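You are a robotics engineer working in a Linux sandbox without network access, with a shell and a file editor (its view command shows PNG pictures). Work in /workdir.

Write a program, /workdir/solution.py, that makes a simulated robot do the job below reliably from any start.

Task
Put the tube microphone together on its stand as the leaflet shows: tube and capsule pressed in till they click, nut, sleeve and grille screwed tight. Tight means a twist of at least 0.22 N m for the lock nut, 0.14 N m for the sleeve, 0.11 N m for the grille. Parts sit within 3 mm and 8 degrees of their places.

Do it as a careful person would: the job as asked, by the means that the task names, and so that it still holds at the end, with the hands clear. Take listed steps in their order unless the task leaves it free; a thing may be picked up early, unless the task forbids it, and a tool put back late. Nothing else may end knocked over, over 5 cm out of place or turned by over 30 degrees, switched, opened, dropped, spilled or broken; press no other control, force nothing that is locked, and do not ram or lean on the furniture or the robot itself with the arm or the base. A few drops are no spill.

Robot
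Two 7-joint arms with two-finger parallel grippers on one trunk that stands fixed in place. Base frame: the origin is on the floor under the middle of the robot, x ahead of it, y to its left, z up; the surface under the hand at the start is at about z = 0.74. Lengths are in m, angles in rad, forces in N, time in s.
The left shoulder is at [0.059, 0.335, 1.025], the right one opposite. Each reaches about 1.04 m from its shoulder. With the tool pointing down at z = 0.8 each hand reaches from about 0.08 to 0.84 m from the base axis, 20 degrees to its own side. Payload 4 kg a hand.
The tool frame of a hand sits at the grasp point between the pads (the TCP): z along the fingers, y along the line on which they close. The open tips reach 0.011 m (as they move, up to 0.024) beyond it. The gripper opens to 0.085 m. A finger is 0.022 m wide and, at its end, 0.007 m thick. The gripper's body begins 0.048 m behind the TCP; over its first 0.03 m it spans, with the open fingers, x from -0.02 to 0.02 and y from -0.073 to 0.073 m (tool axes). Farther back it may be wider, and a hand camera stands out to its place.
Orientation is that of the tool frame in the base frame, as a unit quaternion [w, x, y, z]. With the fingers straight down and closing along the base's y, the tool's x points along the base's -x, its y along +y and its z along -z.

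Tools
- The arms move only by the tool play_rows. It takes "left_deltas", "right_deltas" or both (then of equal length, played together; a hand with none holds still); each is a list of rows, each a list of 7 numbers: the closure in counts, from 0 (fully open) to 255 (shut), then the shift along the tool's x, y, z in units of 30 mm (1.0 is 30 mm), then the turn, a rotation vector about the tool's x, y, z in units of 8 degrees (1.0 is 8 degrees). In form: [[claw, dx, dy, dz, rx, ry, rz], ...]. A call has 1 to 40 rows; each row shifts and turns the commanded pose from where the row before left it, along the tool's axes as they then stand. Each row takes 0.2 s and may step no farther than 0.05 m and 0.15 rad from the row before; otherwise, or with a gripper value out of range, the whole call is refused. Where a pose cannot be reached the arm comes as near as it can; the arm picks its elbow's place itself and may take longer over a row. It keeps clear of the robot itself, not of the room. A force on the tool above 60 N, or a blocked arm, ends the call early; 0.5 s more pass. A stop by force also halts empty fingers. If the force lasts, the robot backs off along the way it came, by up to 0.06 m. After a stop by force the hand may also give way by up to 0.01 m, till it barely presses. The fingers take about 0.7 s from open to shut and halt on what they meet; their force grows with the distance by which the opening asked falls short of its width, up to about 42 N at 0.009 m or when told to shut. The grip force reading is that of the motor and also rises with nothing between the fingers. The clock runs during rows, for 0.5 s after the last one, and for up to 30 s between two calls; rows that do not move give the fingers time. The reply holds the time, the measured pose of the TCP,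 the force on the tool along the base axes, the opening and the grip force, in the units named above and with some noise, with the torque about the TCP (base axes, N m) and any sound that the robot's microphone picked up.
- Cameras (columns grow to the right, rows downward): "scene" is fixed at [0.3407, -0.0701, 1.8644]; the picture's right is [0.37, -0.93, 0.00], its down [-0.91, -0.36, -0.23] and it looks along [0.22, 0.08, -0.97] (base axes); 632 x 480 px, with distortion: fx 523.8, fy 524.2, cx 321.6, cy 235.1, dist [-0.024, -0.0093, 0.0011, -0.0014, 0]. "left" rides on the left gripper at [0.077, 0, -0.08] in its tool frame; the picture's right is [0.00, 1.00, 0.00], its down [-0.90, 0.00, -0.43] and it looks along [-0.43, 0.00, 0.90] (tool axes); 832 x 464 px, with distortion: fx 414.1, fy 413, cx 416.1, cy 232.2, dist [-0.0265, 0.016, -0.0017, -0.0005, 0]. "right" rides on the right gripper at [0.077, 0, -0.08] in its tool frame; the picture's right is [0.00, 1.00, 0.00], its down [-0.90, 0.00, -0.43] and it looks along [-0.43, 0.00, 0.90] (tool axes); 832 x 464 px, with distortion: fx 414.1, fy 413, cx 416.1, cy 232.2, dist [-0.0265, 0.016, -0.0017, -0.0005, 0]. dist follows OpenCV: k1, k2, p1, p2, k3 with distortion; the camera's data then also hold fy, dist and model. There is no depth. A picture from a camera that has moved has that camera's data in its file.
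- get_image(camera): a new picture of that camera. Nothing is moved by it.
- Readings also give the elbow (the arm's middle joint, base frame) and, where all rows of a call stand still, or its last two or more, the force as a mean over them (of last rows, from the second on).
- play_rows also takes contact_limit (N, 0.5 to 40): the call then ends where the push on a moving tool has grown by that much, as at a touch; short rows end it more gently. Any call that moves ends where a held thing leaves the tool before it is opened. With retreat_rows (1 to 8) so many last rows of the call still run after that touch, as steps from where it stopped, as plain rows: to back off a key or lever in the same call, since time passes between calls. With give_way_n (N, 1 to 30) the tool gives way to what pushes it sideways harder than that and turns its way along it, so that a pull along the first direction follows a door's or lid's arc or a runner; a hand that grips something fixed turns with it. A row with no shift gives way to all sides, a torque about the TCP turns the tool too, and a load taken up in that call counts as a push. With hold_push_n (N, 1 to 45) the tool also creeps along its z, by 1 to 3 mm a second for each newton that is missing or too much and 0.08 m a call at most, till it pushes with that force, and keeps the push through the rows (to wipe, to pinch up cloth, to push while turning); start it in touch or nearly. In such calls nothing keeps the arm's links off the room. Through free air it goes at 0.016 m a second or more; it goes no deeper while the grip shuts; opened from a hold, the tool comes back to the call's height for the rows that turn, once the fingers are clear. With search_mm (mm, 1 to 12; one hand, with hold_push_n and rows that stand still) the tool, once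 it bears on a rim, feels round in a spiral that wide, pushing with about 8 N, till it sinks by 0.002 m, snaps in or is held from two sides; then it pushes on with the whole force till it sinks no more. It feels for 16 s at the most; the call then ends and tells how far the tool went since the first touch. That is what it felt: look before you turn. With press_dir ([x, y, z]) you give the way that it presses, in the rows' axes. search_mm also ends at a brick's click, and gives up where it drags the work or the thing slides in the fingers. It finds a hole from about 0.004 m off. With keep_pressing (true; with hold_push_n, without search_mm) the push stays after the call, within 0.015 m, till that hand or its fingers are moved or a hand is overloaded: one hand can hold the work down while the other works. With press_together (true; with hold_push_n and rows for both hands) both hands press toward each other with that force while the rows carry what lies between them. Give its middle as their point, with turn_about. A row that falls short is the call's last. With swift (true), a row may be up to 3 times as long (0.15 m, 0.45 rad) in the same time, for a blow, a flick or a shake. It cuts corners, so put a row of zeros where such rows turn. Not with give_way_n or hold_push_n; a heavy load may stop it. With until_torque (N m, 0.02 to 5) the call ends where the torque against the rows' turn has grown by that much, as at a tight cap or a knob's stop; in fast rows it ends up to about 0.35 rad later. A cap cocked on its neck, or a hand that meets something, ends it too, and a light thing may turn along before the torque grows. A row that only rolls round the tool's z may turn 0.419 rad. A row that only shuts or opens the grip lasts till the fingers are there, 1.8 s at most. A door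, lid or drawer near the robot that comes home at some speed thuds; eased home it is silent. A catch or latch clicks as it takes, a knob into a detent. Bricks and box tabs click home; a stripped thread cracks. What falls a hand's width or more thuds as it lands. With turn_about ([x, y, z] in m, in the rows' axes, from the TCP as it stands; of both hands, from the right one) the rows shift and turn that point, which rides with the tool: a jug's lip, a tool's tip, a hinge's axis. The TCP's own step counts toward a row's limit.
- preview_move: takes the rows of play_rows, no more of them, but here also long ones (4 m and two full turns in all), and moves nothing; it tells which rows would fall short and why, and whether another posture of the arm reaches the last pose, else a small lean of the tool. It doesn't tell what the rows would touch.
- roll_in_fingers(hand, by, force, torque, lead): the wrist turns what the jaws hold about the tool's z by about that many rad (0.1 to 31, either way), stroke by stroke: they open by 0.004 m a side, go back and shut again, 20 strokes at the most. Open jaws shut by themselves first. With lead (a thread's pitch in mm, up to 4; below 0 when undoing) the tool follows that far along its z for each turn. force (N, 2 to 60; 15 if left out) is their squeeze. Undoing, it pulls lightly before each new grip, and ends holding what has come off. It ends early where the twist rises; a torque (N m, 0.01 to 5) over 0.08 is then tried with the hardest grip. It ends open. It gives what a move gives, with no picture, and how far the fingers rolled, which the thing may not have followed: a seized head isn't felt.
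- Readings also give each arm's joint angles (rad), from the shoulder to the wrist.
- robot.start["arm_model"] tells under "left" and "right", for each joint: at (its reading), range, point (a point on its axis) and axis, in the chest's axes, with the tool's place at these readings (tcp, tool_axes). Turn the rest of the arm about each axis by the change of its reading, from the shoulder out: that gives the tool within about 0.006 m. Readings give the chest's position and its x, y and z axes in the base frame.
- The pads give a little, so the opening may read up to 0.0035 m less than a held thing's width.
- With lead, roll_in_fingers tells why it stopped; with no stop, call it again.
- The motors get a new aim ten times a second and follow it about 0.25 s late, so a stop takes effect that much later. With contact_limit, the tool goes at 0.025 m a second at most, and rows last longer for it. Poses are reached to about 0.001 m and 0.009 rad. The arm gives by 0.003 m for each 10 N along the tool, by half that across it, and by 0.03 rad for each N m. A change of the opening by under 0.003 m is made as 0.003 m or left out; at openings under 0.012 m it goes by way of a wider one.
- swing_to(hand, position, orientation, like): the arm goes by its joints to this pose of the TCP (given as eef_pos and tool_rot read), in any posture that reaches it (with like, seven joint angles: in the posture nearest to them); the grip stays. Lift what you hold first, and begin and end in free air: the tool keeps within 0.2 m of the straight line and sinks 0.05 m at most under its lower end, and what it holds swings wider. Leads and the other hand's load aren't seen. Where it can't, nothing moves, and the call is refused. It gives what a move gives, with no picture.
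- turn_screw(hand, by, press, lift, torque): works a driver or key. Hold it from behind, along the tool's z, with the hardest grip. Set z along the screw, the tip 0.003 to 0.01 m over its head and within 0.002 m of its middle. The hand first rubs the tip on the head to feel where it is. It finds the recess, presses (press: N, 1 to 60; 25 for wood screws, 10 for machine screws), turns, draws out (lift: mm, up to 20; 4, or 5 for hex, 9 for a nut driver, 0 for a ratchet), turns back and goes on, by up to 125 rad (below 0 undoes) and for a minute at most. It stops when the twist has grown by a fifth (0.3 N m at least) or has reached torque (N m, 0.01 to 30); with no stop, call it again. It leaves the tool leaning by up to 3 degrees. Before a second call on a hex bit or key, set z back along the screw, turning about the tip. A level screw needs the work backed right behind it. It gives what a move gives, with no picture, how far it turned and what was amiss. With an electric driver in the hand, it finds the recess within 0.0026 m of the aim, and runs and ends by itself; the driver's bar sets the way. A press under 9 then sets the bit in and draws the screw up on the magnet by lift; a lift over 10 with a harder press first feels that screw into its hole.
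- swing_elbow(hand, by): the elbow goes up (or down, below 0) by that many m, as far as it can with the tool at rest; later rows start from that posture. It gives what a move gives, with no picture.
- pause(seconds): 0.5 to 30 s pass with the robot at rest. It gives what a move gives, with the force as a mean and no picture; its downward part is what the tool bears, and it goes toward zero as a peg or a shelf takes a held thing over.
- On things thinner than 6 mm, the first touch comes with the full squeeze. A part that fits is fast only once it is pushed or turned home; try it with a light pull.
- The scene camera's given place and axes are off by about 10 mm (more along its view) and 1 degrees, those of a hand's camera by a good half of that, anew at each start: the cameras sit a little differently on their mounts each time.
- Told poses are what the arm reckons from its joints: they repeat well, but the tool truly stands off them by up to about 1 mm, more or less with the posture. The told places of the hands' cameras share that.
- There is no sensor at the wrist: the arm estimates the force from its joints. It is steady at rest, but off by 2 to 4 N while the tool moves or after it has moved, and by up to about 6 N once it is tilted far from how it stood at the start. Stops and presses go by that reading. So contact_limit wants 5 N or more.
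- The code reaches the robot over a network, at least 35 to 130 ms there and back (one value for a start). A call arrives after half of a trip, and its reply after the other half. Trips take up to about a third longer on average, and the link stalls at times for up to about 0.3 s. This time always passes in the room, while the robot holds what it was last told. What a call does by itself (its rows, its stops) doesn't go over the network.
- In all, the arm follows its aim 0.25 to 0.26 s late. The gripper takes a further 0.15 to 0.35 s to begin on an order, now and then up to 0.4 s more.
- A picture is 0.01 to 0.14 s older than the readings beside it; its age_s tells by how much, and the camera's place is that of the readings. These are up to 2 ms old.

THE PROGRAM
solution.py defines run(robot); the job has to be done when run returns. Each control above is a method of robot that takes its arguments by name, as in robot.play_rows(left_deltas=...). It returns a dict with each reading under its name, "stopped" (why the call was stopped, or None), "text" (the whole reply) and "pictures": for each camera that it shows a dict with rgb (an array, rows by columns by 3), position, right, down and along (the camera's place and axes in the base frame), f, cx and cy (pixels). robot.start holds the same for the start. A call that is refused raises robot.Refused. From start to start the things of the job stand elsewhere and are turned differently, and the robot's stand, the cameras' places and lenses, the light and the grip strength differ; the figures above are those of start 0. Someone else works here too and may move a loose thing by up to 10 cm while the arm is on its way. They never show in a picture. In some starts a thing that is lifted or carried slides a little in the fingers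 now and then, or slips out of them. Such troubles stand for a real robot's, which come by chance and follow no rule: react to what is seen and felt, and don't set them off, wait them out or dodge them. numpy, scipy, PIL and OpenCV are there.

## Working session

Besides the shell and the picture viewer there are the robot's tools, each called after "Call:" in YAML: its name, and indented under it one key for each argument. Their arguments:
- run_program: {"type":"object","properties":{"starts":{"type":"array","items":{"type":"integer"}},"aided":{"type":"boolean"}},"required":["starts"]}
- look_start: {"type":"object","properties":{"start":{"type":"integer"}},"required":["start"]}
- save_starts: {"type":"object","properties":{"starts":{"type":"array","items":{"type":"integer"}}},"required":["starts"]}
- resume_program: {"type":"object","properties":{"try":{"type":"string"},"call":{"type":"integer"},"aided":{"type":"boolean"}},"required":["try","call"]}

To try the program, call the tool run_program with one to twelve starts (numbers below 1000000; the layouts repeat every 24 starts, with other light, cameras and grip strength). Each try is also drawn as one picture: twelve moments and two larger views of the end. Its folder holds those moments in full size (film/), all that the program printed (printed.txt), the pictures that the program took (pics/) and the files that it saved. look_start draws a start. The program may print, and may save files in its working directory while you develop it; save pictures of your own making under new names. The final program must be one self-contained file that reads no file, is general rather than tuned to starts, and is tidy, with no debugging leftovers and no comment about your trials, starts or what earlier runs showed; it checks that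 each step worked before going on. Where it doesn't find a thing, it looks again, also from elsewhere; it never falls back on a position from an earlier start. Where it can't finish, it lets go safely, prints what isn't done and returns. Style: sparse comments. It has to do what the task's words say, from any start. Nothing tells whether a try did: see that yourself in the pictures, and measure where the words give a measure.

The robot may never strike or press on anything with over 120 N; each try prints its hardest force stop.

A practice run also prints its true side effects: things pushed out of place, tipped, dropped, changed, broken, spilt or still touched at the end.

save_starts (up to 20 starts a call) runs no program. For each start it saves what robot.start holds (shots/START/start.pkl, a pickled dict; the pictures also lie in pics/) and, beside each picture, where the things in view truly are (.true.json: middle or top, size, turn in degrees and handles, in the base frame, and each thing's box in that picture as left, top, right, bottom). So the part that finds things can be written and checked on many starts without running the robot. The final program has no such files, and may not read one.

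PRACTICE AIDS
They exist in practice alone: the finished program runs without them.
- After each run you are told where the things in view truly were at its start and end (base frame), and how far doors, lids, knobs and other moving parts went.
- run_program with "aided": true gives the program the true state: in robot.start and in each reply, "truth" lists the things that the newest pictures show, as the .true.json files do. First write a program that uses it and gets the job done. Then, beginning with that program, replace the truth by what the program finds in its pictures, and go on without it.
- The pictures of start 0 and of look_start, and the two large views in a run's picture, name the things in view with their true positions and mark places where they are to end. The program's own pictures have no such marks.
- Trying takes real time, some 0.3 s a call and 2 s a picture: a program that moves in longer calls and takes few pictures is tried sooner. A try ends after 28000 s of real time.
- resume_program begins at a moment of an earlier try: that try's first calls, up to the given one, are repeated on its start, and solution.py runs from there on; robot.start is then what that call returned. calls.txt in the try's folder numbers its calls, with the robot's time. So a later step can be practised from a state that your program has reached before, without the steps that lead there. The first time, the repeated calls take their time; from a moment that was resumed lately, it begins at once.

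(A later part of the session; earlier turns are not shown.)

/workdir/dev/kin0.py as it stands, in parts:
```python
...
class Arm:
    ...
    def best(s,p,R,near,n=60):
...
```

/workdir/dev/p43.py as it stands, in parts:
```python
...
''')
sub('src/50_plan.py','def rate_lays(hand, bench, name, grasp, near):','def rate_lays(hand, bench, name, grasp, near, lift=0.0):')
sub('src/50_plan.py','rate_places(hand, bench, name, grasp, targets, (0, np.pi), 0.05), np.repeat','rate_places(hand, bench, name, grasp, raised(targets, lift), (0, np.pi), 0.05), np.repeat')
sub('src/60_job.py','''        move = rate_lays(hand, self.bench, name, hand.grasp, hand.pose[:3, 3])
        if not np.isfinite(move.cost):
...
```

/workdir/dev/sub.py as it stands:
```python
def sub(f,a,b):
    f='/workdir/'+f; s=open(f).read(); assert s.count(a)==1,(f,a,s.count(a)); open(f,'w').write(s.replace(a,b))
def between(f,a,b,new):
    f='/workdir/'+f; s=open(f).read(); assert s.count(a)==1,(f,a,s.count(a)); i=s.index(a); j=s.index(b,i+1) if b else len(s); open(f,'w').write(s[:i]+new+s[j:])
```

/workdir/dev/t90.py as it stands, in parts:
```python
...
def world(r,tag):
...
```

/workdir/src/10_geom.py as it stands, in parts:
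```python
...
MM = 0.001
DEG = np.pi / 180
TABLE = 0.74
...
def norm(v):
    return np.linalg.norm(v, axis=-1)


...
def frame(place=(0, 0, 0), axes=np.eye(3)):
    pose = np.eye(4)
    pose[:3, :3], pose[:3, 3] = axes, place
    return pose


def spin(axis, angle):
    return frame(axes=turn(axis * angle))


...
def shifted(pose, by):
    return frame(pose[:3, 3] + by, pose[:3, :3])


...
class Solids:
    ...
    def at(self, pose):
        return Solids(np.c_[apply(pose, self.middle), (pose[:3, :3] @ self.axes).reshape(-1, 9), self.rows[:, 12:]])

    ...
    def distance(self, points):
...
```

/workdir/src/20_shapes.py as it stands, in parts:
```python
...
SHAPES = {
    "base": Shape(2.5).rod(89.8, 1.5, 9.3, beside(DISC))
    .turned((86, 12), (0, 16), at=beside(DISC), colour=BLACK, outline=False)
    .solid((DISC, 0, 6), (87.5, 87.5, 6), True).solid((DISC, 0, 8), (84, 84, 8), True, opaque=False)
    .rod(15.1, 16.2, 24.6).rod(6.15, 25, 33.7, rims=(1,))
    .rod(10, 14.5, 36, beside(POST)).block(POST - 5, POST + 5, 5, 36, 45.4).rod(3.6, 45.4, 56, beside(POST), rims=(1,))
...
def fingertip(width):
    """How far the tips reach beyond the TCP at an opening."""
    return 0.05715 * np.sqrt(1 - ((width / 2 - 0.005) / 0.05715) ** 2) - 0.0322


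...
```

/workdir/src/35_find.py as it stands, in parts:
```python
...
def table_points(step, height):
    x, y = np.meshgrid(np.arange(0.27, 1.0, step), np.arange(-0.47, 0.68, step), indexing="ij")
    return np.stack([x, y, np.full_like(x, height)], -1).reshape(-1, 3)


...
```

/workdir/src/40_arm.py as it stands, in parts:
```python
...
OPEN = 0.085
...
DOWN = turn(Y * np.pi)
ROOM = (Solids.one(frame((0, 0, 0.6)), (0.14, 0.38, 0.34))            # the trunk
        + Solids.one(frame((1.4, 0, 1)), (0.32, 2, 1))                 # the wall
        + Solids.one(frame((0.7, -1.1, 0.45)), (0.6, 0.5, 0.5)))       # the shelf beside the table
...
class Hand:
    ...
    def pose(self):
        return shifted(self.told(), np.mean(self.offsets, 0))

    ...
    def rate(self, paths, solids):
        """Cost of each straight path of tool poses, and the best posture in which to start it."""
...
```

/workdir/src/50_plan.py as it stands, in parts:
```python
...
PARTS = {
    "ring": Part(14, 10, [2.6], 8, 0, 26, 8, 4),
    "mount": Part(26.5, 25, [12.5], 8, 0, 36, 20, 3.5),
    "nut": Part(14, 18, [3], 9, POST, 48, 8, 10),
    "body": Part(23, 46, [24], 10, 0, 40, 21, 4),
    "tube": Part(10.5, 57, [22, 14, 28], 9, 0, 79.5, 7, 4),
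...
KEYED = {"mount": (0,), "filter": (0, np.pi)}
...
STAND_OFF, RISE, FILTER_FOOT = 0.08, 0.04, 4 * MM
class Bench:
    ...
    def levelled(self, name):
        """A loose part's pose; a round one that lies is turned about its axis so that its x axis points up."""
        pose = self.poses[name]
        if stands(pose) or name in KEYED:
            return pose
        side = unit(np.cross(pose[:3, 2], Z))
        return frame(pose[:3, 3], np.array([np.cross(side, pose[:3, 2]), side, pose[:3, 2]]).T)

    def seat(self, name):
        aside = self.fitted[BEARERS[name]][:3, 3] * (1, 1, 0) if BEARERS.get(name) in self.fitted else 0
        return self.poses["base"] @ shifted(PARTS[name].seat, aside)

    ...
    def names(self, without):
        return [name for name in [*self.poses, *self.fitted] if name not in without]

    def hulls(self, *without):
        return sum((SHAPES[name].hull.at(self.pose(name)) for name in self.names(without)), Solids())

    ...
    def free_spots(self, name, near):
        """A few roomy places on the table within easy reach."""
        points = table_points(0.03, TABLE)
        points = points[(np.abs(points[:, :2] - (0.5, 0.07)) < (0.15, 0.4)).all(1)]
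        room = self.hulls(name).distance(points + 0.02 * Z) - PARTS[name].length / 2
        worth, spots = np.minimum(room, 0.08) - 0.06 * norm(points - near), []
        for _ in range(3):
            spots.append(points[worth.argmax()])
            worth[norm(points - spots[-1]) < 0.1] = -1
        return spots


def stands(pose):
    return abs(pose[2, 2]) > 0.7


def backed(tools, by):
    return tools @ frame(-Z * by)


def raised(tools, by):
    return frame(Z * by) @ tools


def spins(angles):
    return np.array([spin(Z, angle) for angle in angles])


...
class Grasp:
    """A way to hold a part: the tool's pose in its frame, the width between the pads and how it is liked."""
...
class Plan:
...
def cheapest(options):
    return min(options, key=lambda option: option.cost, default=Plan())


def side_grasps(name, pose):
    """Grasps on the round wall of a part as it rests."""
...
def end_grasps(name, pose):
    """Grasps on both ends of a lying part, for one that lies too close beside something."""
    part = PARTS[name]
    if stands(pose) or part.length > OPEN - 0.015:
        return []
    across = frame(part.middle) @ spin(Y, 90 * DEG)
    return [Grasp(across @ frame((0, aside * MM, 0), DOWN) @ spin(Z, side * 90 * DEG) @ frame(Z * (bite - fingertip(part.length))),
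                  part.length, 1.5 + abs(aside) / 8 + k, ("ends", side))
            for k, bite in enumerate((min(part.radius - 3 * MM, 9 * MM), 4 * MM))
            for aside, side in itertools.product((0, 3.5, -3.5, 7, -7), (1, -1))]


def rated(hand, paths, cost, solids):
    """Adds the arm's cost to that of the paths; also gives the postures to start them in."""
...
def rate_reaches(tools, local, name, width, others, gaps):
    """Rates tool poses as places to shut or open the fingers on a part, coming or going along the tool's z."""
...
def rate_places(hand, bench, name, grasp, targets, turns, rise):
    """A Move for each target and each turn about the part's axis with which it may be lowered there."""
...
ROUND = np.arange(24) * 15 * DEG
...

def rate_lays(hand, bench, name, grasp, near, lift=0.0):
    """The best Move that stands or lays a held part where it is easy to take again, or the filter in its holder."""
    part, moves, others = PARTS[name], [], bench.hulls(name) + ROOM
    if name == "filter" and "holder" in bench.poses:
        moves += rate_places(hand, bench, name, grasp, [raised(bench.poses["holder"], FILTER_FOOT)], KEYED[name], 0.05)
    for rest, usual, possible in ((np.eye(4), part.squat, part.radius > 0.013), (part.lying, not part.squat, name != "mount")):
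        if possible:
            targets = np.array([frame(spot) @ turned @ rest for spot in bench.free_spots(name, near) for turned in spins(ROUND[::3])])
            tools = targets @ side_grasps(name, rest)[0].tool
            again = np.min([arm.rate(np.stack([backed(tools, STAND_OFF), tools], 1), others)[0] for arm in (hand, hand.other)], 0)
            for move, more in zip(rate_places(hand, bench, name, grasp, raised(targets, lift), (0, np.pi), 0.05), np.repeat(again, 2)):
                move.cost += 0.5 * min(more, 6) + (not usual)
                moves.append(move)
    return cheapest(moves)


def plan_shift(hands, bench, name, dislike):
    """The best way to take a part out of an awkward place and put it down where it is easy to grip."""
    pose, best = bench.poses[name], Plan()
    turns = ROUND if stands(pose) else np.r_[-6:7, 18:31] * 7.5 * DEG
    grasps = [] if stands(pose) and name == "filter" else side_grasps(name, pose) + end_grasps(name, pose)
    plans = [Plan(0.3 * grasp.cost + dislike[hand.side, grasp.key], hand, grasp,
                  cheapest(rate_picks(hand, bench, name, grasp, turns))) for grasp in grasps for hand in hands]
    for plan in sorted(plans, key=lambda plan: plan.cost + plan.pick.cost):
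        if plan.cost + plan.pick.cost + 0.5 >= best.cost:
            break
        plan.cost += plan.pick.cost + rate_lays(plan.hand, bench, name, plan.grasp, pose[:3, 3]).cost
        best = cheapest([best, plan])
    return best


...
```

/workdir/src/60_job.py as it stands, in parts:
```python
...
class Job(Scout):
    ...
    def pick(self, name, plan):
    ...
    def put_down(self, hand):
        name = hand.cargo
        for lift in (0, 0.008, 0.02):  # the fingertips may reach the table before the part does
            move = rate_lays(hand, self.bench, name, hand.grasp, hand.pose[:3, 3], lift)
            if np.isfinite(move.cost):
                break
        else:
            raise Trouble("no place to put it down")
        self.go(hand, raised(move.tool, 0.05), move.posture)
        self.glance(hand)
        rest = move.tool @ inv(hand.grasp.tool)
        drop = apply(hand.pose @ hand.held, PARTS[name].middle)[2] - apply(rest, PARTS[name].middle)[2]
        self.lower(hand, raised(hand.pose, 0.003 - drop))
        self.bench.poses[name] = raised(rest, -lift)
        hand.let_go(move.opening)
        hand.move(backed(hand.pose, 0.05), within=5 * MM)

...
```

```bash
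cd /workdir/dev; cat > t98.py <<'E'
from t90 import *
b,hands=world('040_start422','240_capsule')
name='capsule'; pose=b.levelled(name); print(pose.round(3))
for n,p in b.poses.items(): print(n,p[:3,3].round(3),p[:3,2].round(2),p[:3,0].round(2))
turns=np.r_[-6:7,18:31]*7.5*DEG
others=b.hulls(name)+ROOM
for g in side_grasps(name,b.poses[name])+end_grasps(name,b.poses[name]):
    local=spins(turns)@g.tool; tools=pose@local
    c,o=rate_reaches(tools,local,name,g.width,others,(24,14,8))
    who={}
    for n in b.names((name,)):
        who[n]=np.isfinite(rate_reaches(tools,local,name,g.width,SHAPES[n].hull.at(b.pose(n)),(24,14,8))[0]).sum()
    m=max(who.values())
    paths=np.stack([backed(tools,STAND_OFF),backed(tools,STAND_OFF/2),tools,raised(tools,0.05)],1)
    print(g.key,round(g.cost,1),'reach ok',np.isfinite(c).sum(),'of',m,{k:int(v) for k,v in who.items() if v<m},[ (int(np.isfinite(rated(h,paths,c,others)[0]).sum()), int(np.isfinite(rated(h,paths,c,ROOM)[0]).sum())) for h in hands])
E
python3 t98.py; cd ..; sed -n 140,390p src/40_arm.py
```

```text
[[-0.     0.402 -0.916  0.7  ]
 [ 0.     0.916  0.402 -0.134]
 [ 1.    -0.    -0.     0.752]
 [ 0.     0.     0.     1.   ]]
base [0.586 0.074 0.74 ] [0. 0. 1.] [-0.1  1.  -0. ]
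holder [ 0.75 -0.18  0.74] [0. 0. 1.] [ 1. -0. -0.]
filter [ 0.747 -0.181  0.744] [0.01 0.   1.  ] [ 1.    0.   -0.01]
leaflet [0.833 0.096 0.74 ] [-0.  0.  1.] [ 1.   -0.01  0.  ]
grille [0.764 0.    0.763] [-0.16 -0.99 -0.  ] [-0. -0.  1.]
capsule [ 0.7   -0.134  0.752] [-0.92  0.4  -0.  ] [-0.  0.  1.]
(75, 0) 0.0 reach ok 0 of 3 {'holder': 0} [(0, 0), (0, 0)]
(90, 0) 0.2 reach ok 0 of 3 {'holder': 0} [(0, 0), (0, 0)]
(60, 0) 0.2 reach ok 0 of 3 {'holder': 0} [(0, 0), (0, 0)]
(105, 0) 0.4 reach ok 0 of 3 {'holder': 0, 'filter': 0} [(0, 0), (0, 0)]
(45, 0) 0.4 reach ok 0 of 1 {'holder': 0} [(0, 0), (0, 0)]
(120, 0) 0.6 reach ok 0 of 3 {'holder': 0, 'filter': 0} [(0, 0), (0, 0)]
(-75, 0) 0.7 reach ok 0 of 3 {'holder': 0, 'filter': 0} [(0, 0), (0, 0)]
(75, 0) 0.8 reach ok 0 of 5 {'holder': 0} [(0, 0), (0, 0)]
(135, 0) 0.8 reach ok 0 of 3 {'holder': 0, 'filter': 0} [(0, 0), (0, 0)]
(-60, 0) 0.9 reach ok 0 of 3 {'holder': 0} [(0, 0), (0, 0)]
(-90, 0) 0.9 reach ok 0 of 3 {'holder': 0, 'filter': 0} [(0, 0), (0, 0)]
(90, 0) 1.0 reach ok 0 of 5 {'holder': 0} [(0, 0), (0, 0)]
(60, 0) 1.0 reach ok 0 of 3 {'holder': 0} [(0, 0), (0, 0)]
(-45, 0) 1.1 reach ok 0 of 3 {'holder': 0} [(0, 0), (0, 0)]
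(-105, 0) 1.1 reach ok 0 of 3 {'holder': 0, 'filter': 0} [(0, 0), (0, 0)]
(105, 0) 1.2 reach ok 0 of 5 {'holder': 0, 'filter': 0} [(0, 0), (0, 0)]
(-120, 0) 1.3 reach ok 0 of 3 {'holder': 0, 'filter': 0} [(0, 0), (0, 0)]
(120, 0) 1.4 reach ok 0 of 3 {'holder': 0, 'filter': 0} [(0, 0), (0, 0)]
(-75, 0) 1.5 reach ok 0 of 5 {'holder': 0, 'filter': 0} [(0, 0), (0, 0)]
(-135, 0) 1.5 reach ok 0 of 1 {'holder': 0, 'filter': 0} [(0, 0), (0, 0)]
(-60, 0) 1.7 reach ok 0 of 3 {'holder': 0} [(0, 0), (0, 0)]
(-90, 0) 1.7 reach ok 0 of 5 {'holder': 0, 'filter': 0} [(0, 0), (0, 0)]
(-105, 0) 1.9 reach ok 0 of 5 {'holder': 0, 'filter': 0} [(0, 0), (0, 0)]
(-120, 0) 2.1 reach ok 0 of 3 {'holder': 0, 'filter': 0} [(0, 0), (0, 0)]
('ends', 1) 1.5 reach ok 0 of 9 {'holder': 0, 'filter': 4, 'grille': 8} [(0, 0), (0, 0)]
('ends', -1) 1.5 reach ok 0 of 9 {'holder': 0, 'filter': 4} [(0, 0), (0, 0)]
('ends', 1) 1.9 reach ok 0 of 9 {'holder': 0, 'filter': 4} [(0, 0), (0, 0)]
('ends', -1) 1.9 reach ok 0 of 8 {'holder': 0, 'filter': 5} [(0, 0), (0, 0)]
('ends', 1) 1.9 reach ok 0 of 8 {'holder': 0, 'filter': 3, 'grille': 6} [(0, 0), (0, 0)]
('ends', -1) 1.9 reach ok 0 of 9 {'holder': 0, 'filter': 4} [(0, 0), (0, 0)]
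('ends', 1) 2.4 reach ok 0 of 8 {'holder': 2, 'filter': 3} [(0, 0), (0, 0)]
('ends', -1) 2.4 reach ok 0 of 8 {'holder': 2, 'filter': 5} [(0, 0), (0, 0)]
('ends', 1) 2.4 reach ok 0 of 8 {'holder': 0, 'filter': 3, 'grille': 5} [(0, 0), (0, 0)]
('ends', -1) 2.4 reach ok 0 of 8 {'holder': 0, 'filter': 3} [(0, 0), (0, 0)]
('ends', 1) 2.5 reach ok 0 of 12 {'holder': 0, 'filter': 8, 'grille': 10} [(0, 0), (0, 0)]
('ends', -1) 2.5 reach ok 0 of 12 {'holder': 0, 'filter': 7} [(0, 0), (0, 0)]
('ends', 1) 2.9 reach ok 1 of 12 {'holder': 4, 'filter': 7, 'grille': 10} [(0, 0), (0, 0)]
('ends', -1) 2.9 reach ok 3 of 13 {'holder': 5, 'filter': 9} [(0, 0), (0, 0)]
('ends', 1) 2.9 reach ok 0 of 13 {'holder': 0, 'filter': 8, 'grille': 10} [(0, 0), (0, 0)]
('ends', -1) 2.9 reach ok 0 of 12 {'holder': 0, 'filter': 7} [(0, 0), (0, 0)]
('ends', 1) 3.4 reach ok 2 of 11 {'holder': 6, 'filter': 6, 'grille': 10} [(0, 0), (0, 0)]
('ends', -1) 3.4 reach ok 1 of 11 {'holder': 6, 'filter': 6} [(0, 0), (0, 0)]
('ends', 1) 3.4 reach ok 0 of 11 {'holder': 0, 'filter': 5, 'grille': 8} [(0, 0), (0, 0)]
('ends', -1) 3.4 reach ok 0 of 11 {'holder': 0, 'filter': 6} [(0, 0), (0, 0)]
        self.robot, self.side, self.reading = robot, side, robot.start
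        self.chain = Chain(robot.start, side)
        self.mount, self.table, self.offsets = np.eye(4), None, []
        self.asked, self.sounds = OPEN, ""
        self.cargo, self.grasp, self.load = None, None, np.zeros((0, 4))
        self.held, self.gripped, self.down = None, None, None
        self.note_offset(robot.start["pictures"][side])
        self.other, self.aim, self.doubt = None, self.told(), 1

    def note_offset(self, picture):
        self.offsets.append(picture["position"] - apply(self.told(), CAMERA[:3, 3]))

    def read(self, name):
        return np.array(self.reading[f"{self.side}_{name}"])

    def told(self):
        return frame(self.read("eef_pos"), Rotation.from_quat(np.roll(self.read("tool_rot"), -1)).as_matrix())

    @property
    def pose(self):
        return shifted(self.told(), np.mean(self.offsets, 0))

    @property
    def posture(self):
        return self.read("joint angles")

    @property
    def width(self):
        return float(np.clip(self.read("gripper_width"), 0, OPEN))

    def call(self, control, **arguments):
        try:
            self.reading = self.other.reading = getattr(self.robot, control)(**arguments)
        except self.robot.Refused as refusal:
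            raise Trouble(f"{control} was refused: {refusal}") from None
        self.sounds = self.other.sounds = f"{self.sounds}{self.reading.get('heard') or ''}"
        return self.reading

    def take(self, name, grasp, pose):
        """Notes that the fingers have shut on a part with this pose; they bring it to their middle."""
        self.cargo, self.grasp, self.held = name, grasp, inv(self.pose) @ pose
        self.held[1, 3] -= apply(self.held, PARTS[name].middle)[1]
        self.gripped, self.down = self.held, -self.pose[2, :3]
        points = SHAPES[name].points
        points = points[np.unique(np.round(points / 0.02), axis=0, return_index=True)[1]]
        self.load = np.c_[apply(self.held, points), np.full(len(points), 4 * MM)]

    def holds(self, width):
        return self.read("gripper_force") > 1.2 and abs(self.width + MM - width) < 4.5 * MM

    def let_go(self, opening):
        self.cargo, self.load = None, np.zeros((0, 4))
        self.grip(opening)

    def solids(self):
        joints, pose, half = self.chain.forward(self.posture)[1], self.pose, self.width / 2
        tip = fingertip(self.width)
        hand = Solids.one(frame((0, 0, -0.063)), (0.02, half / 2 + 0.052, 0.015))
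        hand += Solids.one(frame((0.065, 0, -0.15)), (0.04, 0.05, 0.045))
        for side in (1, -1):
            hand += Solids.one(frame((0, side * (half + 0.0035), tip - 0.0188)), (0.011, 0.0035, 0.0188))
            hand += Solids.one(frame((0, side * (half + 0.008), tip - 0.027)), (0.008, 0.007, 0.014))
            hand += Solids.one(frame((0, side * (half + 0.018), tip - 0.052)), (0.016, 0.019, 0.014))
        arm = link(joints[1], joints[3], 0.06) + link(joints[3], joints[5], 0.05)
        return hand.at(pose) + arm + link(joints[5], apply(pose, (0, 0, -0.115)), 0.046)

    def camera_solid(self):
        return Solids.one(self.pose @ frame((0.085, 0, -0.092)), (0.025, 0.025, 0.025))

    # ------------------------------------------------------------ planning

    def arm_gap(self, joints, solids):
        """Least distance of upper arm and forearm from the solids, the other shoulder and the table."""
        solids += Solids.one(frame(self.other.chain.shoulder + 0.1 * Z), (0.11, 0.11, 0.22), True)
        shares = np.linspace(0, 1, 6)[:, None]
        elbow = joints[..., None, 3, :]
        points = np.concatenate([elbow + (joints[..., None, 1, :] - elbow) * shares[:4],
                                 elbow + (joints[..., None, 5, :] - elbow) * shares], -2)
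        return np.minimum(solids.distance(points), points[..., 2] - TABLE - 0.01).min(-1) - 0.06

    def gap(self, q, solids):
        """Least distance of arm, gripper and load from the solids and from what may lie on the table."""
        tools, joints = self.chain.forward(q)
        balls = np.vstack([gripper_balls(self.width)[::-1][:30], gripper_balls(self.width)[:24:4], self.load])
        points = spread_over(tools, balls)
        hand = np.minimum(solids.distance(points), points[..., 2] - TABLE - 0.005) - balls[:, 3]
        return np.minimum(hand.min(-1), self.arm_gap(joints, solids))

    def rate(self, paths, solids):
        """Cost of each straight path of tool poses, and the best posture in which to start it."""
        q = self.chain.inverse(paths)
        cost = self.chain.strain(q).max(1)
        jump = np.nan_to_num(np.abs(np.diff(q, axis=1)).max((1, 3), initial=0), nan=9)
        cost += np.where(jump < 1.0, jump, np.inf) + 0.06 * np.nan_to_num(np.abs(q[:, 0] - self.posture)).sum(-1)
        order = np.argsort(cost, axis=1)[:, :5]
        cost = np.take_along_axis(cost, order, 1)
        q = np.take_along_axis(q, order[:, None, :, None], 2).swapaxes(1, 2)
        live = np.isfinite(cost)
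        gap = self.arm_gap(self.chain.forward(q[live][:, [0, -1]])[1], solids).min(1)
        cost[live] += np.where(gap > 0.015, 25 * np.maximum(0.06 - gap, 0), np.inf)
        best = cost.argmin(1)
        return cost[np.arange(len(cost)), best], q[np.arange(len(cost)), best, 0]

    def route(self, goal, solids):
        """Postures from here to the goal between which the joints can go straight."""
        ends = np.array([self.posture, goal])
        near_ends = self.gap(ends, solids) - 0.003

        def free(a, b):
            q = between(a, b, 0.04)
            away = np.abs(q[:, None] - ends).max(2)
            return (self.gap(q, solids) > np.minimum((near_ends + 0.04 * away).min(1), 0.025)).all()

        def shortened(path):
            short, at = [], 0
            while at < len(path) - 1:
                at = next(j for j in range(len(path) - 1, at, -1) if j == at + 1 or free(path[at], path[j]))
                short.append(path[at])
            return short

        if free(*ends):
            return [goal]
        shares = np.array([0.06, 0.28, 0.5, 0.72, 0.94])[:, None]
        a, b = self.chain.forward(ends)[0][:, :3, 3]
        for lift, back in sorted(itertools.product((0, 0.025, 0.05, 0.08, 0.12, 0.18), (0, 0.06, 0.12)), key=sum):
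            places = a + (b - a) * shares + Z * lift - X * back * np.sin(np.pi * shares)
            path = [ends[0], *self.chain.bent(ends[0] + (ends[1] - ends[0]) * shares, places), goal]
            if all(map(free, path, path[1:])):
                return shortened(path)
        chance = np.random.default_rng(0)
        trees = [[[ends[0]]], [[ends[1]]]]
        for k in range(1500):
            own, far = trees[k % 2], trees[1 - k % 2]
            wish = ends[0] + (ends[1] - ends[0]) * chance.uniform(-0.1, 1.1, 7) + chance.normal(0, 0.3 + k / 1500, 7)
            wish = np.clip(wish - np.eye(7)[1] * chance.uniform(0, 0.4), *(self.chain.limits + [0.2, -0.2]).T)
            branch = min(own, key=lambda path: norm(path[-1] - wish))
            wish = branch[-1] + (wish - branch[-1]) * min(1, chance.uniform(0.3, 2) / norm(wish - branch[-1]))
            if not free(branch[-1], wish):
                continue
            own.append(branch + [wish])
            meeting = min(far, key=lambda path: norm(path[-1] - wish))
            if free(wish, meeting[-1]):
                return shortened((own[-1] + meeting[::-1])[::-1 if k % 2 else 1])
        raise Unreachable(f"no free way for the {self.side} arm")

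    # ------------------------------------------------------------ moving

    def swing(self, tools, postures):
        """To the last of the poses by the joints; where that is refused, halfway and on, or through all of them."""
        pose, half = tools[-1], len(tools) // 2
        place = pose[:3, 3] - np.mean(self.offsets, 0)
        try:
            reply = self.call("swing_to", hand=self.side, position=place.tolist(), like=postures[-1].tolist(),
                              orientation=np.roll(Rotation.from_matrix(pose[:3, :3]).as_quat(), 1).tolist())
        except Trouble:
            if half < 4:
                return self.move(pose)
            self.swing(tools[:half + 1], postures[:half + 1])
            return self.swing(tools[half:], postures[half:])
        self.aim, self.doubt = frame(place, pose[:3, :3]), 0
        if reply["stopped"]:
            self.lose_aim()
            raise Trouble(f"the {self.side} arm was stopped: {reply['stopped']}")

    def travel(self, pose, posture, solids):
        """Goes by the joints, in legs that each keep the tool near a straight line."""
        corners = [self.posture] + self.route(posture, solids)
        for a, b in zip(corners, corners[1:]):
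            q = between(a, b, 0.05)
            tools = self.chain.forward(q)[0]
            if b is corners[-1]:
                tools[-1] = pose
            at = 0
            while at < len(q) - 1:
                to = next(j for j in range(len(q) - 1, at, -1) if self.near_line(tools[at:j + 1, :3, 3]))
                self.swing(tools[at:to + 1], q[at:to + 1])
                at = to

    @staticmethod
    def near_line(points):
        stray = norm(points - np.linspace(points[0], points[-1], len(points))).max()
        return stray < 0.15 and points[:, 2].min() > points[[0, -1], 2].min() - 0.03

    def lose_aim(self):
        self.aim, self.doubt = self.told(), 0.5

    def play(self, steps, widths=None, **options):
        """Plays steps (shift and turn, in the tool's axes) and keeps track of the pose that is commanded."""
        widths = np.clip(widths or [self.asked] * len(steps), 0, OPEN)
        rows = np.c_[np.round(255 * (1 - widths / OPEN)), np.array(steps) / np.repeat([0.03, 8 * DEG], 3)]
        reply = self.call("play_rows", **{f"{self.side}_deltas": (rows.round(6) + 0).tolist()}, **options)
        self.asked = widths[-1]
        for step in steps:
            self.aim = self.aim @ nudge(step)
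        astray = apart(self.aim, self.told())[0] > 3 * MM
        if reply["stopped"] or "hold_push_n" in options or astray and self.doubt > 0.4:
            self.lose_aim()
        elif np.any(steps) and not astray:
            self.aim = part_way(self.aim, self.told(), self.doubt)
            self.doubt /= 1 + self.doubt
        return reply

    def steps_to(self, goal, step):
        here = shifted(self.aim, np.mean(self.offsets, 0))
        way, twist = goal[:3, 3] - here[:3, 3], turn_of(here[:3, :3].T @ goal[:3, :3])
        count = int(np.clip(np.ceil(max(norm(way) / step, norm(twist) / 0.1)), 1, 38))
        return [np.r_[way @ here[:3, :3] @ turn(twist * k / count), twist] / count for k in range(count)]

    def slide(self, goal, step=0.02, **options):
        """Straight to a pose; tells why it was stopped, if it was."""
        return self.play(self.steps_to(goal, step), **options)["stopped"]

    def sink(self, depth, limit, sway=0.0):
        """Lowers the commanded pose, swaying it round on the way, and keeps track of it even if the tool cannot follow."""
        rows = np.arange(int(np.clip(np.ceil(depth / MM), 1, 38)) + 1)
        path = np.c_[sway * np.cos(rows), sway * np.sin(rows), -depth * rows / rows[-1]]
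        path[[0, -1], :2], self.doubt = 0, 0
        self.play([np.r_[step @ self.aim[:3, :3], 0, 0, 0] for step in np.diff(path, axis=0)], contact_limit=limit)

    def move(self, goal, step=0.02, within=3 * MM):
        """Straight to a pose through free air."""
        off, askew = apart(self.pose, goal)
        if off < min(within, MM) and askew < 0.015:
            return
        stopped, aim = self.slide(goal, step, contact_limit=10), goal
        for _ in range(4):
            if stopped or apart(self.pose, goal)[0] < within:
                break
            aim = shifted(aim, 0.4 * np.clip(goal[:3, 3] - self.pose[:3, 3], -2 * MM, 2 * MM))
            stopped = self.slide(aim, contact_limit=10)
        off, askew = apart(self.pose, goal)
        if stopped:
            raise Trouble(f"the {self.side} hand did not get to its place: {stopped}")
        if off > max(within, 3 * MM) or askew > 0.05:
            raise Unreachable(f"the {self.side} hand cannot reach its place")

    def grip(self, width):
        if abs(np.clip(width, 0, OPEN) - self.asked) > 0.3 * MM or width > self.width + 3 * MM:
            for _ in range(2):  # a bounce on the pads or a late start ends the call early
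                stopped = self.play([np.zeros(6)], [width])["stopped"]
                if not stopped and (abs(self.width - self.asked) < 2 * MM or self.read("gripper_force") > 1.2):
                    break

    def picture(self):
        picture = self.robot.get_image(camera=self.side)["pictures"][self.side]
        self.note_offset(picture)
        return View(picture, self.mount, self.solids() + self.other.solids() + self.other.camera_solid(), self.table)
```

View /workdir/runs/040_start422/film.png

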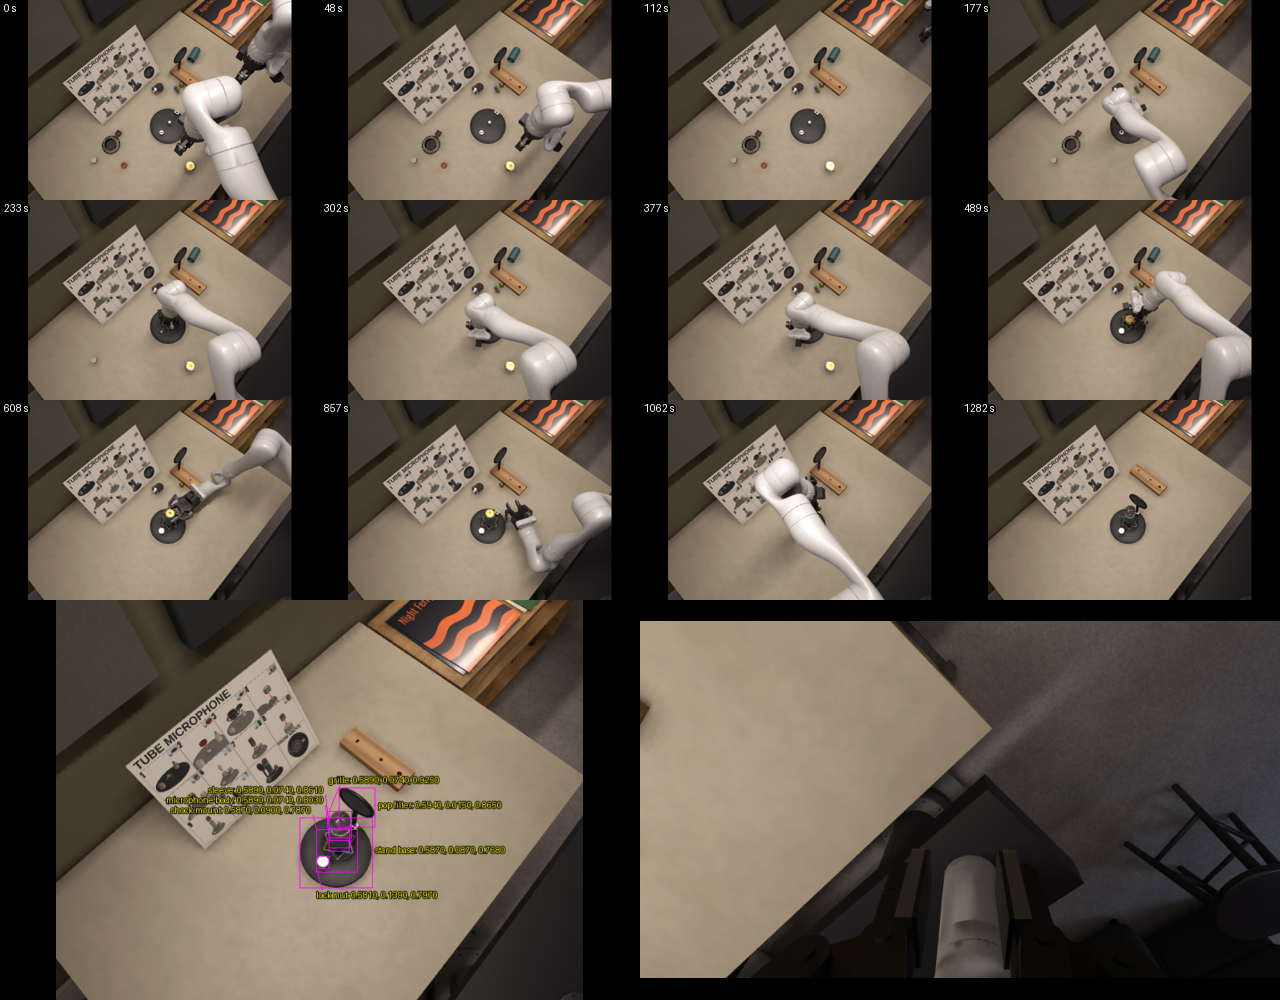

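```bash
cd /workdir/dev; cat t18.py | head -40; cat > t99.py <<'E'
from t90 import *
import t18, collections
G=plan_shift.__globals__
def variant(asides,bites):
    def end_grasps(name, pose):
        part = PARTS[name]
        if stands(pose) or part.length > OPEN - 0.015:
            return []
        across = frame(part.middle) @ spin(Y, 90 * DEG)
        return [Grasp(across @ frame((0, aside * MM, 0), DOWN) @ spin(Z, side * 90 * DEG) @ frame(Z * (bite - fingertip(part.length))),
                      part.length, 1.5 + abs(aside) / 8 + k, ("ends", side))
                for k, bite in enumerate((min(part.radius - 3 * MM, 9 * MM), 4 * MM))
                for aside, side in itertools.product(asides, (1, -1))]
    return end_grasps
for asides in ((0,3.5,-3.5,7,-7),(0,3.5,-3.5,7,-7,9,-9),(0,3.5,-3.5,7,-7,10,-10)):
    G['end_grasps']=variant(asides,None); out=[]
    for dy in (2,1,0,-1,-2,-3):
        b,hands=world('040_start422','240_capsule')
        b.poses['capsule']=shifted(b.poses['capsule'],np.array([0,dy*MM,0]))
        p=plan_shift(hands,b,'capsule',collections.Counter())
        out.append(round(p.cost,1))
    print(asides,out,flush=True)
E
python3 t99.py
```

```text
from common import *
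def fingers(v,w):
    half,tip=w/2,fingertip(w)
    hand=Solids.one(frame((0,0,-0.063)),(0.02,half/2+0.052,0.015))
    for side in (1,-1):
        hand += Solids.one(frame((0, side * (half + 0.0035), tip - 0.0188)), (0.011, 0.0035, 0.0188))
        hand += Solids.one(frame((0, side * (half + 0.008), tip - 0.027)), (0.008, 0.007, 0.014))
        hand += Solids.one(frame((0, side * (half + 0.018), tip - 0.052)), (0.016, 0.019, 0.014))
    return hand.at(v.tool)
def load(r,tag):
    s=pickle.load(open(sorted(glob.glob(f'{rundir(r)}/state_*{tag}*.pkl'))[0],'rb')); b=Bench(); vars(b).update(s['bench']); return b,{h['side']:h for h in s['hands']}
def hview(r,n,H,w=None):
    side=[l.split()[2] for l in open(rundir(r)+'/log.txt') if l.startswith(f'#{n} ')][0]
    v=runview(r,n,H[side]['mount']); v.table=H[side]['table']
    if w is not None: v.blockers=fingers(v,w)
    return v
def save(ims,c,name='a'):
    ims=ims+[ims[0]*0]*(-len(ims)%c); cv2.imwrite(f'/workdir/pics/{name}.png',np.vstack([np.hstack(ims[k:k+c]) for k in range(0,len(ims),c)])[...,::-1])
if __name__=='__main__':
    b,H=load('025_start36','mount'); ims=[]
    for n in (65,67,69,72):
        v=hview('025_start36',n,H,0.054)
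        im=(255*(np.clip(v.raw,0,255)/255.)**0.5).astype(np.uint8)[130:464,170:620]
        ims.append(cv2.resize(im,None,fx=2,fy=2,interpolation=cv2.INTER_CUBIC))
    save(ims,2)
(0, 3.5, -3.5, 7, -7) [np.float64(4.7), np.float64(5.1), inf, inf, inf, inf]
(0, 3.5, -3.5, 7, -7, 9, -9) [np.float64(4.0), np.float64(4.3), np.float64(4.7), np.float64(5.0), inf, inf]
(0, 3.5, -3.5, 7, -7, 10, -10) [np.float64(3.7), np.float64(4.0), np.float64(4.3), np.float64(4.7), np.float64(5.1), inf]
```

```bash
cd /workdir; cp -r src dev/src_bak_1230_2205; python3 - <<'E'
import sys; sys.path.insert(0,'/workdir/dev')
from sub import *
f='src/50_plan.py'
sub(f,'itertools.product((0, 3.5, -3.5, 7, -7), (1, -1))]','itertools.product((0, 3.5, -3.5, 7, -7, 9.5, -9.5), (1, -1))]')
sub(f,'''        """A few roomy places on the table within easy reach."""
        points = table_points(0.03, TABLE)
        points = points[(np.abs(points[:, :2] - (0.5, 0.07)) < (0.15, 0.4)).all(1)]
        room = self.hulls(name).distance(points + 0.02 * Z) - PARTS[name].length / 2
        worth, spots = np.minimum(room, 0.08) - 0.06 * norm(points - near), []
        for _ in range(3):
            spots.append(points[worth.argmax()])
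            worth[norm(points - spots[-1]) < 0.1] = -1
        return spots
''','''        """A few roomy places on the table: near a point, and where both hands reach."""
        points = table_points(0.03, TABLE)
        points = points[(np.abs(points[:, :2] - (0.5, 0.07)) < (0.15, 0.4)).all(1)]
        room, spots = np.minimum(self.hulls(name).distance(points + 0.02 * Z) - PARTS[name].length / 2, 0.08), []
        for wish, pull in ((near, 0.06), (near, 0.06), ((0.45, 0, TABLE), 0.25), ((0.45, 0, TABLE), 0.25)):
            spots.append(points[(room - pull * norm(points - wish)).argmax()])
            room[norm(points - spots[-1]) < 0.1] = -1
        return spots
''')
between(f,'def rate_lays(','def plan_shift(','''def rate_holder(hand, bench, name, grasp):
    """The Move that stands the held filter in its holder."""
    if name != "filter" or "holder" not in bench.poses:
        return Plan()
    return cheapest(rate_places(hand, bench, name, grasp, [raised(bench.poses["holder"], FILTER_FOOT)], KEYED[name], 0.05))


def rate_retakes(hand, bench, name, targets):
    """For each place where a part might be put down, what it would cost the hand to bring it on from there."""
    grasps, turns = side_grasps(name, targets[0])[:3], KEYED[name] if name == "filter" else ROUND[::2]
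    onward = [min(cheapest(rate_places(hand, bench, name, grasp, [bench.seat(name)], turns, PARTS[name].sinks + RISE)).cost,
                  rate_holder(hand, bench, name, grasp).cost + 1.5, 7) for grasp in grasps]
    tools = targets @ grasps[np.argmin(onward)].tool
    return hand.rate(np.stack([backed(tools, STAND_OFF), tools], 1), bench.hulls(name) + ROOM)[0] + min(onward)


def resting_places(hands, bench, name, near):
    """Poses in which a part might stand or lie on the table, and how bad each is for taking it again."""
    part, places, costs = PARTS[name], [], []
    for rest, usual, possible in ((np.eye(4), part.squat, part.radius > 0.013), (part.lying, not part.squat, name != "mount")):
        if possible:
            places.append(np.array([frame(spot) @ turned @ rest
                                    for spot in bench.free_spots(name, near) for turned in spins(ROUND[::3])]))
            again = np.min([rate_retakes(hand, bench, name, places[-1]) for hand in hands], 0)
            costs.append(0.6 * np.minimum(again, 10) + (not usual))
    return np.concatenate(places), np.concatenate(costs)


def rate_lays(hand, bench, name, grasp, places, costs):
    """The best Move that puts a held part down in one of the places, or the filter in its holder."""
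    moves = rate_places(hand, bench, name, grasp, places, (0, np.pi), 0.05)
    for move, more in zip(moves, np.repeat(costs, 2)):
        move.cost += more
    return cheapest(moves + [rate_holder(hand, bench, name, grasp)])


''')
sub(f,'''    for plan in sorted(plans, key=lambda plan: plan.cost + plan.pick.cost):
        if plan.cost + plan.pick.cost + 0.5 >= best.cost:
            break
        plan.cost += plan.pick.cost + rate_lays(plan.hand, bench, name, plan.grasp, pose[:3, 3]).cost
''','''    places, costs = resting_places(hands, bench, name, pose[:3, 3])
    for plan in sorted(plans, key=lambda plan: plan.cost + plan.pick.cost):
        if plan.cost + plan.pick.cost + 0.5 >= best.cost:
            break
        plan.cost += plan.pick.cost + rate_lays(plan.hand, bench, name, plan.grasp, places, costs).cost
''')
f='src/60_job.py'
sub(f,'''        name = hand.cargo
        for lift in (0, 0.008, 0.02):  # the fingertips may reach the table before the part does
            move = rate_lays(hand, self.bench, name, hand.grasp, hand.pose[:3, 3], lift)
''','''        name = hand.cargo
        places, costs = resting_places(self.hands, self.bench, name, hand.pose[:3, 3])
        for lift in (0, 0.008, 0.02):  # the fingertips may reach the table before the part does
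            move = rate_lays(hand, self.bench, name, hand.grasp, raised(places, lift), costs)
''')
E
cat dev/sub.py; sed -n '/def rate_holder/,/def plan_push/p' src/50_plan.py; cat dev/t7.py; cat dev/common.py | head -60
```

```text
def sub(f,a,b):
    f='/workdir/'+f; s=open(f).read(); assert s.count(a)==1,(f,a,s.count(a)); open(f,'w').write(s.replace(a,b))
def between(f,a,b,new):
    f='/workdir/'+f; s=open(f).read(); assert s.count(a)==1,(f,a,s.count(a)); i=s.index(a); j=s.index(b,i+1) if b else len(s); open(f,'w').write(s[:i]+new+s[j:])
def rate_holder(hand, bench, name, grasp):
    """The Move that stands the held filter in its holder."""
    if name != "filter" or "holder" not in bench.poses:
        return Plan()
    return cheapest(rate_places(hand, bench, name, grasp, [raised(bench.poses["holder"], FILTER_FOOT)], KEYED[name], 0.05))


def rate_retakes(hand, bench, name, targets):
    """For each place where a part might be put down, what it would cost the hand to bring it on from there."""
    grasps, turns = side_grasps(name, targets[0])[:3], KEYED[name] if name == "filter" else ROUND[::2]
    onward = [min(cheapest(rate_places(hand, bench, name, grasp, [bench.seat(name)], turns, PARTS[name].sinks + RISE)).cost,
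                  rate_holder(hand, bench, name, grasp).cost + 1.5, 7) for grasp in grasps]
    tools = targets @ grasps[np.argmin(onward)].tool
    return hand.rate(np.stack([backed(tools, STAND_OFF), tools], 1), bench.hulls(name) + ROOM)[0] + min(onward)


def resting_places(hands, bench, name, near):
    """Poses in which a part might stand or lie on the table, and how bad each is for taking it again."""
    part, places, costs = PARTS[name], [], []
    for rest, usual, possible in ((np.eye(4), part.squat, part.radius > 0.013), (part.lying, not part.squat, name != "mount")):
        if possible:
            places.append(np.array([frame(spot) @ turned @ rest
                                    for spot in bench.free_spots(name, near) for turned in spins(ROUND[::3])]))
            again = np.min([rate_retakes(hand, bench, name, places[-1]) for hand in hands], 0)
            costs.append(0.6 * np.minimum(again, 10) + (not usual))
    return np.concatenate(places), np.concatenate(costs)


def rate_lays(hand, bench, name, grasp, places, costs):
    """The best Move that puts a held part down in one of the places, or the filter in its holder."""
    moves = rate_places(hand, bench, name, grasp, places, (0, np.pi), 0.05)
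    for move, more in zip(moves, np.repeat(costs, 2)):
        move.cost += more
    return cheapest(moves + [rate_holder(hand, bench, name, grasp)])


def plan_shift(hands, bench, name, dislike):
    """The best way to take a part out of an awkward place and put it down where it is easy to grip."""
    pose, best = bench.poses[name], Plan()
    turns = ROUND if stands(pose) else np.r_[-6:7, 18:31] * 7.5 * DEG
    grasps = [] if stands(pose) and name == "filter" else side_grasps(name, pose) + end_grasps(name, pose)
    plans = [Plan(0.3 * grasp.cost + dislike[hand.side, grasp.key], hand, grasp,
                  cheapest(rate_picks(hand, bench, name, grasp, turns))) for grasp in grasps for hand in hands]
    places, costs = resting_places(hands, bench, name, pose[:3, 3])
    for plan in sorted(plans, key=lambda plan: plan.cost + plan.pick.cost):
        if plan.cost + plan.pick.cost + 0.5 >= best.cost:
            break
        plan.cost += plan.pick.cost + rate_lays(plan.hand, bench, name, plan.grasp, places, costs).cost
        best = cheapest([best, plan])
    return best


def plan_push(hands, bench, name):
from sv import *
class Mock:
    class Refused(Exception): pass
def mock(s):
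    r=Mock(); r.start=pickle.load(open(f'/workdir/shots/{s%24}/start.pkl','rb')); return r
GR={'nut':(3*MM,9*MM),'sleeve':(60*MM,10*MM),'grille':(20*MM,10*MM)}
if __name__=='__main__':
  for s in map(int,sys.argv[1:]):
    job=Job(mock(s)); B=job.bench; B.poses=pickle.load(open(f'found_{s}.pkl','rb')); B.missing=set(); line=f'{s} L{s%24}'; t0=time.time()
    for n in PARTS:
        plan=plan_transfer(job.hands,B,n,[])
        if plan.cost>2.3:
            line+=f' | {n[:4]} {plan.cost:.1f}'+(f' {plan.hand.side[0]}{plan.grasp.key} ({plan.pick.cost:.1f}+{plan.place.cost:.1f})' if np.isfinite(plan.cost) else '')
            if plan.cost>3:
                p=plan_shift(job.hands,B,n,[]); line+=f' shift {p.cost:.1f}'+(f' {p.hand.side[0]}{p.grasp.key} ({p.pick.cost:.1f}+{p.place.cost:.1f})' if np.isfinite(p.cost) else '')
        B.poses.pop(n); B.fitted[n]=PARTS[n].seat
        if n in GR:
            p=plan_strokes(job.hands,B,n,*GR[n]); line+=f' [{n[:3]} {p.cost:.1f} {p.hand.side[0]}{p.grasp.key} {p.place:.1f}]'
    print(line,f'{time.time()-t0:.0f}s',flush=True)
import glob,pickle,sys,os,time,json
for _f in sorted(glob.glob('/workdir/src/*.py')): exec(compile(open(_f).read(),_f,'exec'))
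sys.path.insert(0,'/workdir/dev')
from mont import mont
np.set_printoptions(suppress=True,linewidth=200,precision=4)
def oldviews(d,h):
    x=np.load(d+'/he.npy'); out=[]
    for f in sorted(glob.glob(f'{d}/snap*{h}.pkl')):
        l,r=pickle.load(open(f,'rb')); v=View(r['pictures'][h],nudge(x)); v.reading=l; v.raw=r['pictures'][h]['rgb']; out.append(v)
    return out
def draw(v,items,crop=None,zoom=3,size=None,others=Solids()):
    im=(255*(np.clip(v.rgb,0,255)/255.)**0.6).astype(np.uint8)
    U=[v.outline(s,p,others)[1] for s,p in items]
    allu=np.vstack(U+[np.zeros((0,2))])
    if crop is None: 
        if len(allu)==0: allu=np.array([[0,0],v.size])
        c=(allu.min(0)+allu.max(0))/2; r=(allu.max(0)-allu.min(0)).max()/2*1.1+8; crop=(c[0]-r,c[1]-r,2*r,2*r)
    if size: zoom=size/crop[2]
    A=np.array([[zoom,0,-crop[0]*zoom],[0,zoom,-crop[1]*zoom]],float)
    im=cv2.warpAffine(im,A,(int(round(crop[2]*zoom)),int(round(crop[3]*zoom))),flags=cv2.INTER_CUBIC)
    for k,u in enumerate(U):
        for a in u: cv2.circle(im,tuple(int(t) for t in np.round((a-crop[:2])*zoom*16)),12,[(0,255,0),(255,0,255),(0,255,255),(255,255,0)][k%4],-1,cv2.LINE_AA,4)
    return im
def P(x,y,z,yaw=0): return frame((x,y,z),turn(Z*yaw*DEG))
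def lying(name,x,y,yaw,r,mid): return P(x,y,TABLE+r*MM,yaw)@spin(Y,90*DEG)@frame((0,0,-mid*MM))
from PIL import Image
def rundir(r): return glob.glob(f'/workdir/runs/{r}*')[0]
def runview(r,n,mount=np.eye(4),cam=None):
    f=glob.glob(f'{rundir(r)}/pics/{n:03d}_{cam or "*"}.png')[0]; d=json.load(open(f[:-3]+'json')); d['rgb']=np.array(Image.open(f).convert('RGB'))
    v=View(d,mount); v.tool=v.told@inv(CAMERA); v.raw=d['rgb']; return v
def state(r,tag): return pickle.load(open(glob.glob(f'{rundir(r)}/state_*{tag}.pkl')[-1],'rb'))
def show(p): return f'{(p[:3,3]/MM).round(2)} z={p[:3,2].round(3)} hx={heading(p[:3,0])/DEG:.1f}'
def runview(r,n,mount=np.eye(4),cam=None):
    d=rundir(r); calls=[int(l.split()[0][1:]) for l in open(d+'/log.txt') if l.startswith('#') and 'get_image' in l]
    F=sorted(f for f in glob.glob(d+'/pics/*.png') if not os.path.basename(f).startswith('000_')); F.sort(key=lambda f:int(os.path.basename(f).split('_')[0]))
    f=F[len(F)-len(calls)+calls.index(n)]; d=json.load(open(f[:-3]+'json')); d['rgb']=np.array(Image.open(f).convert('RGB'))
    v=View(d,mount); v.tool=v.told@inv(CAMERA); v.raw=d['rgb']; return v
```

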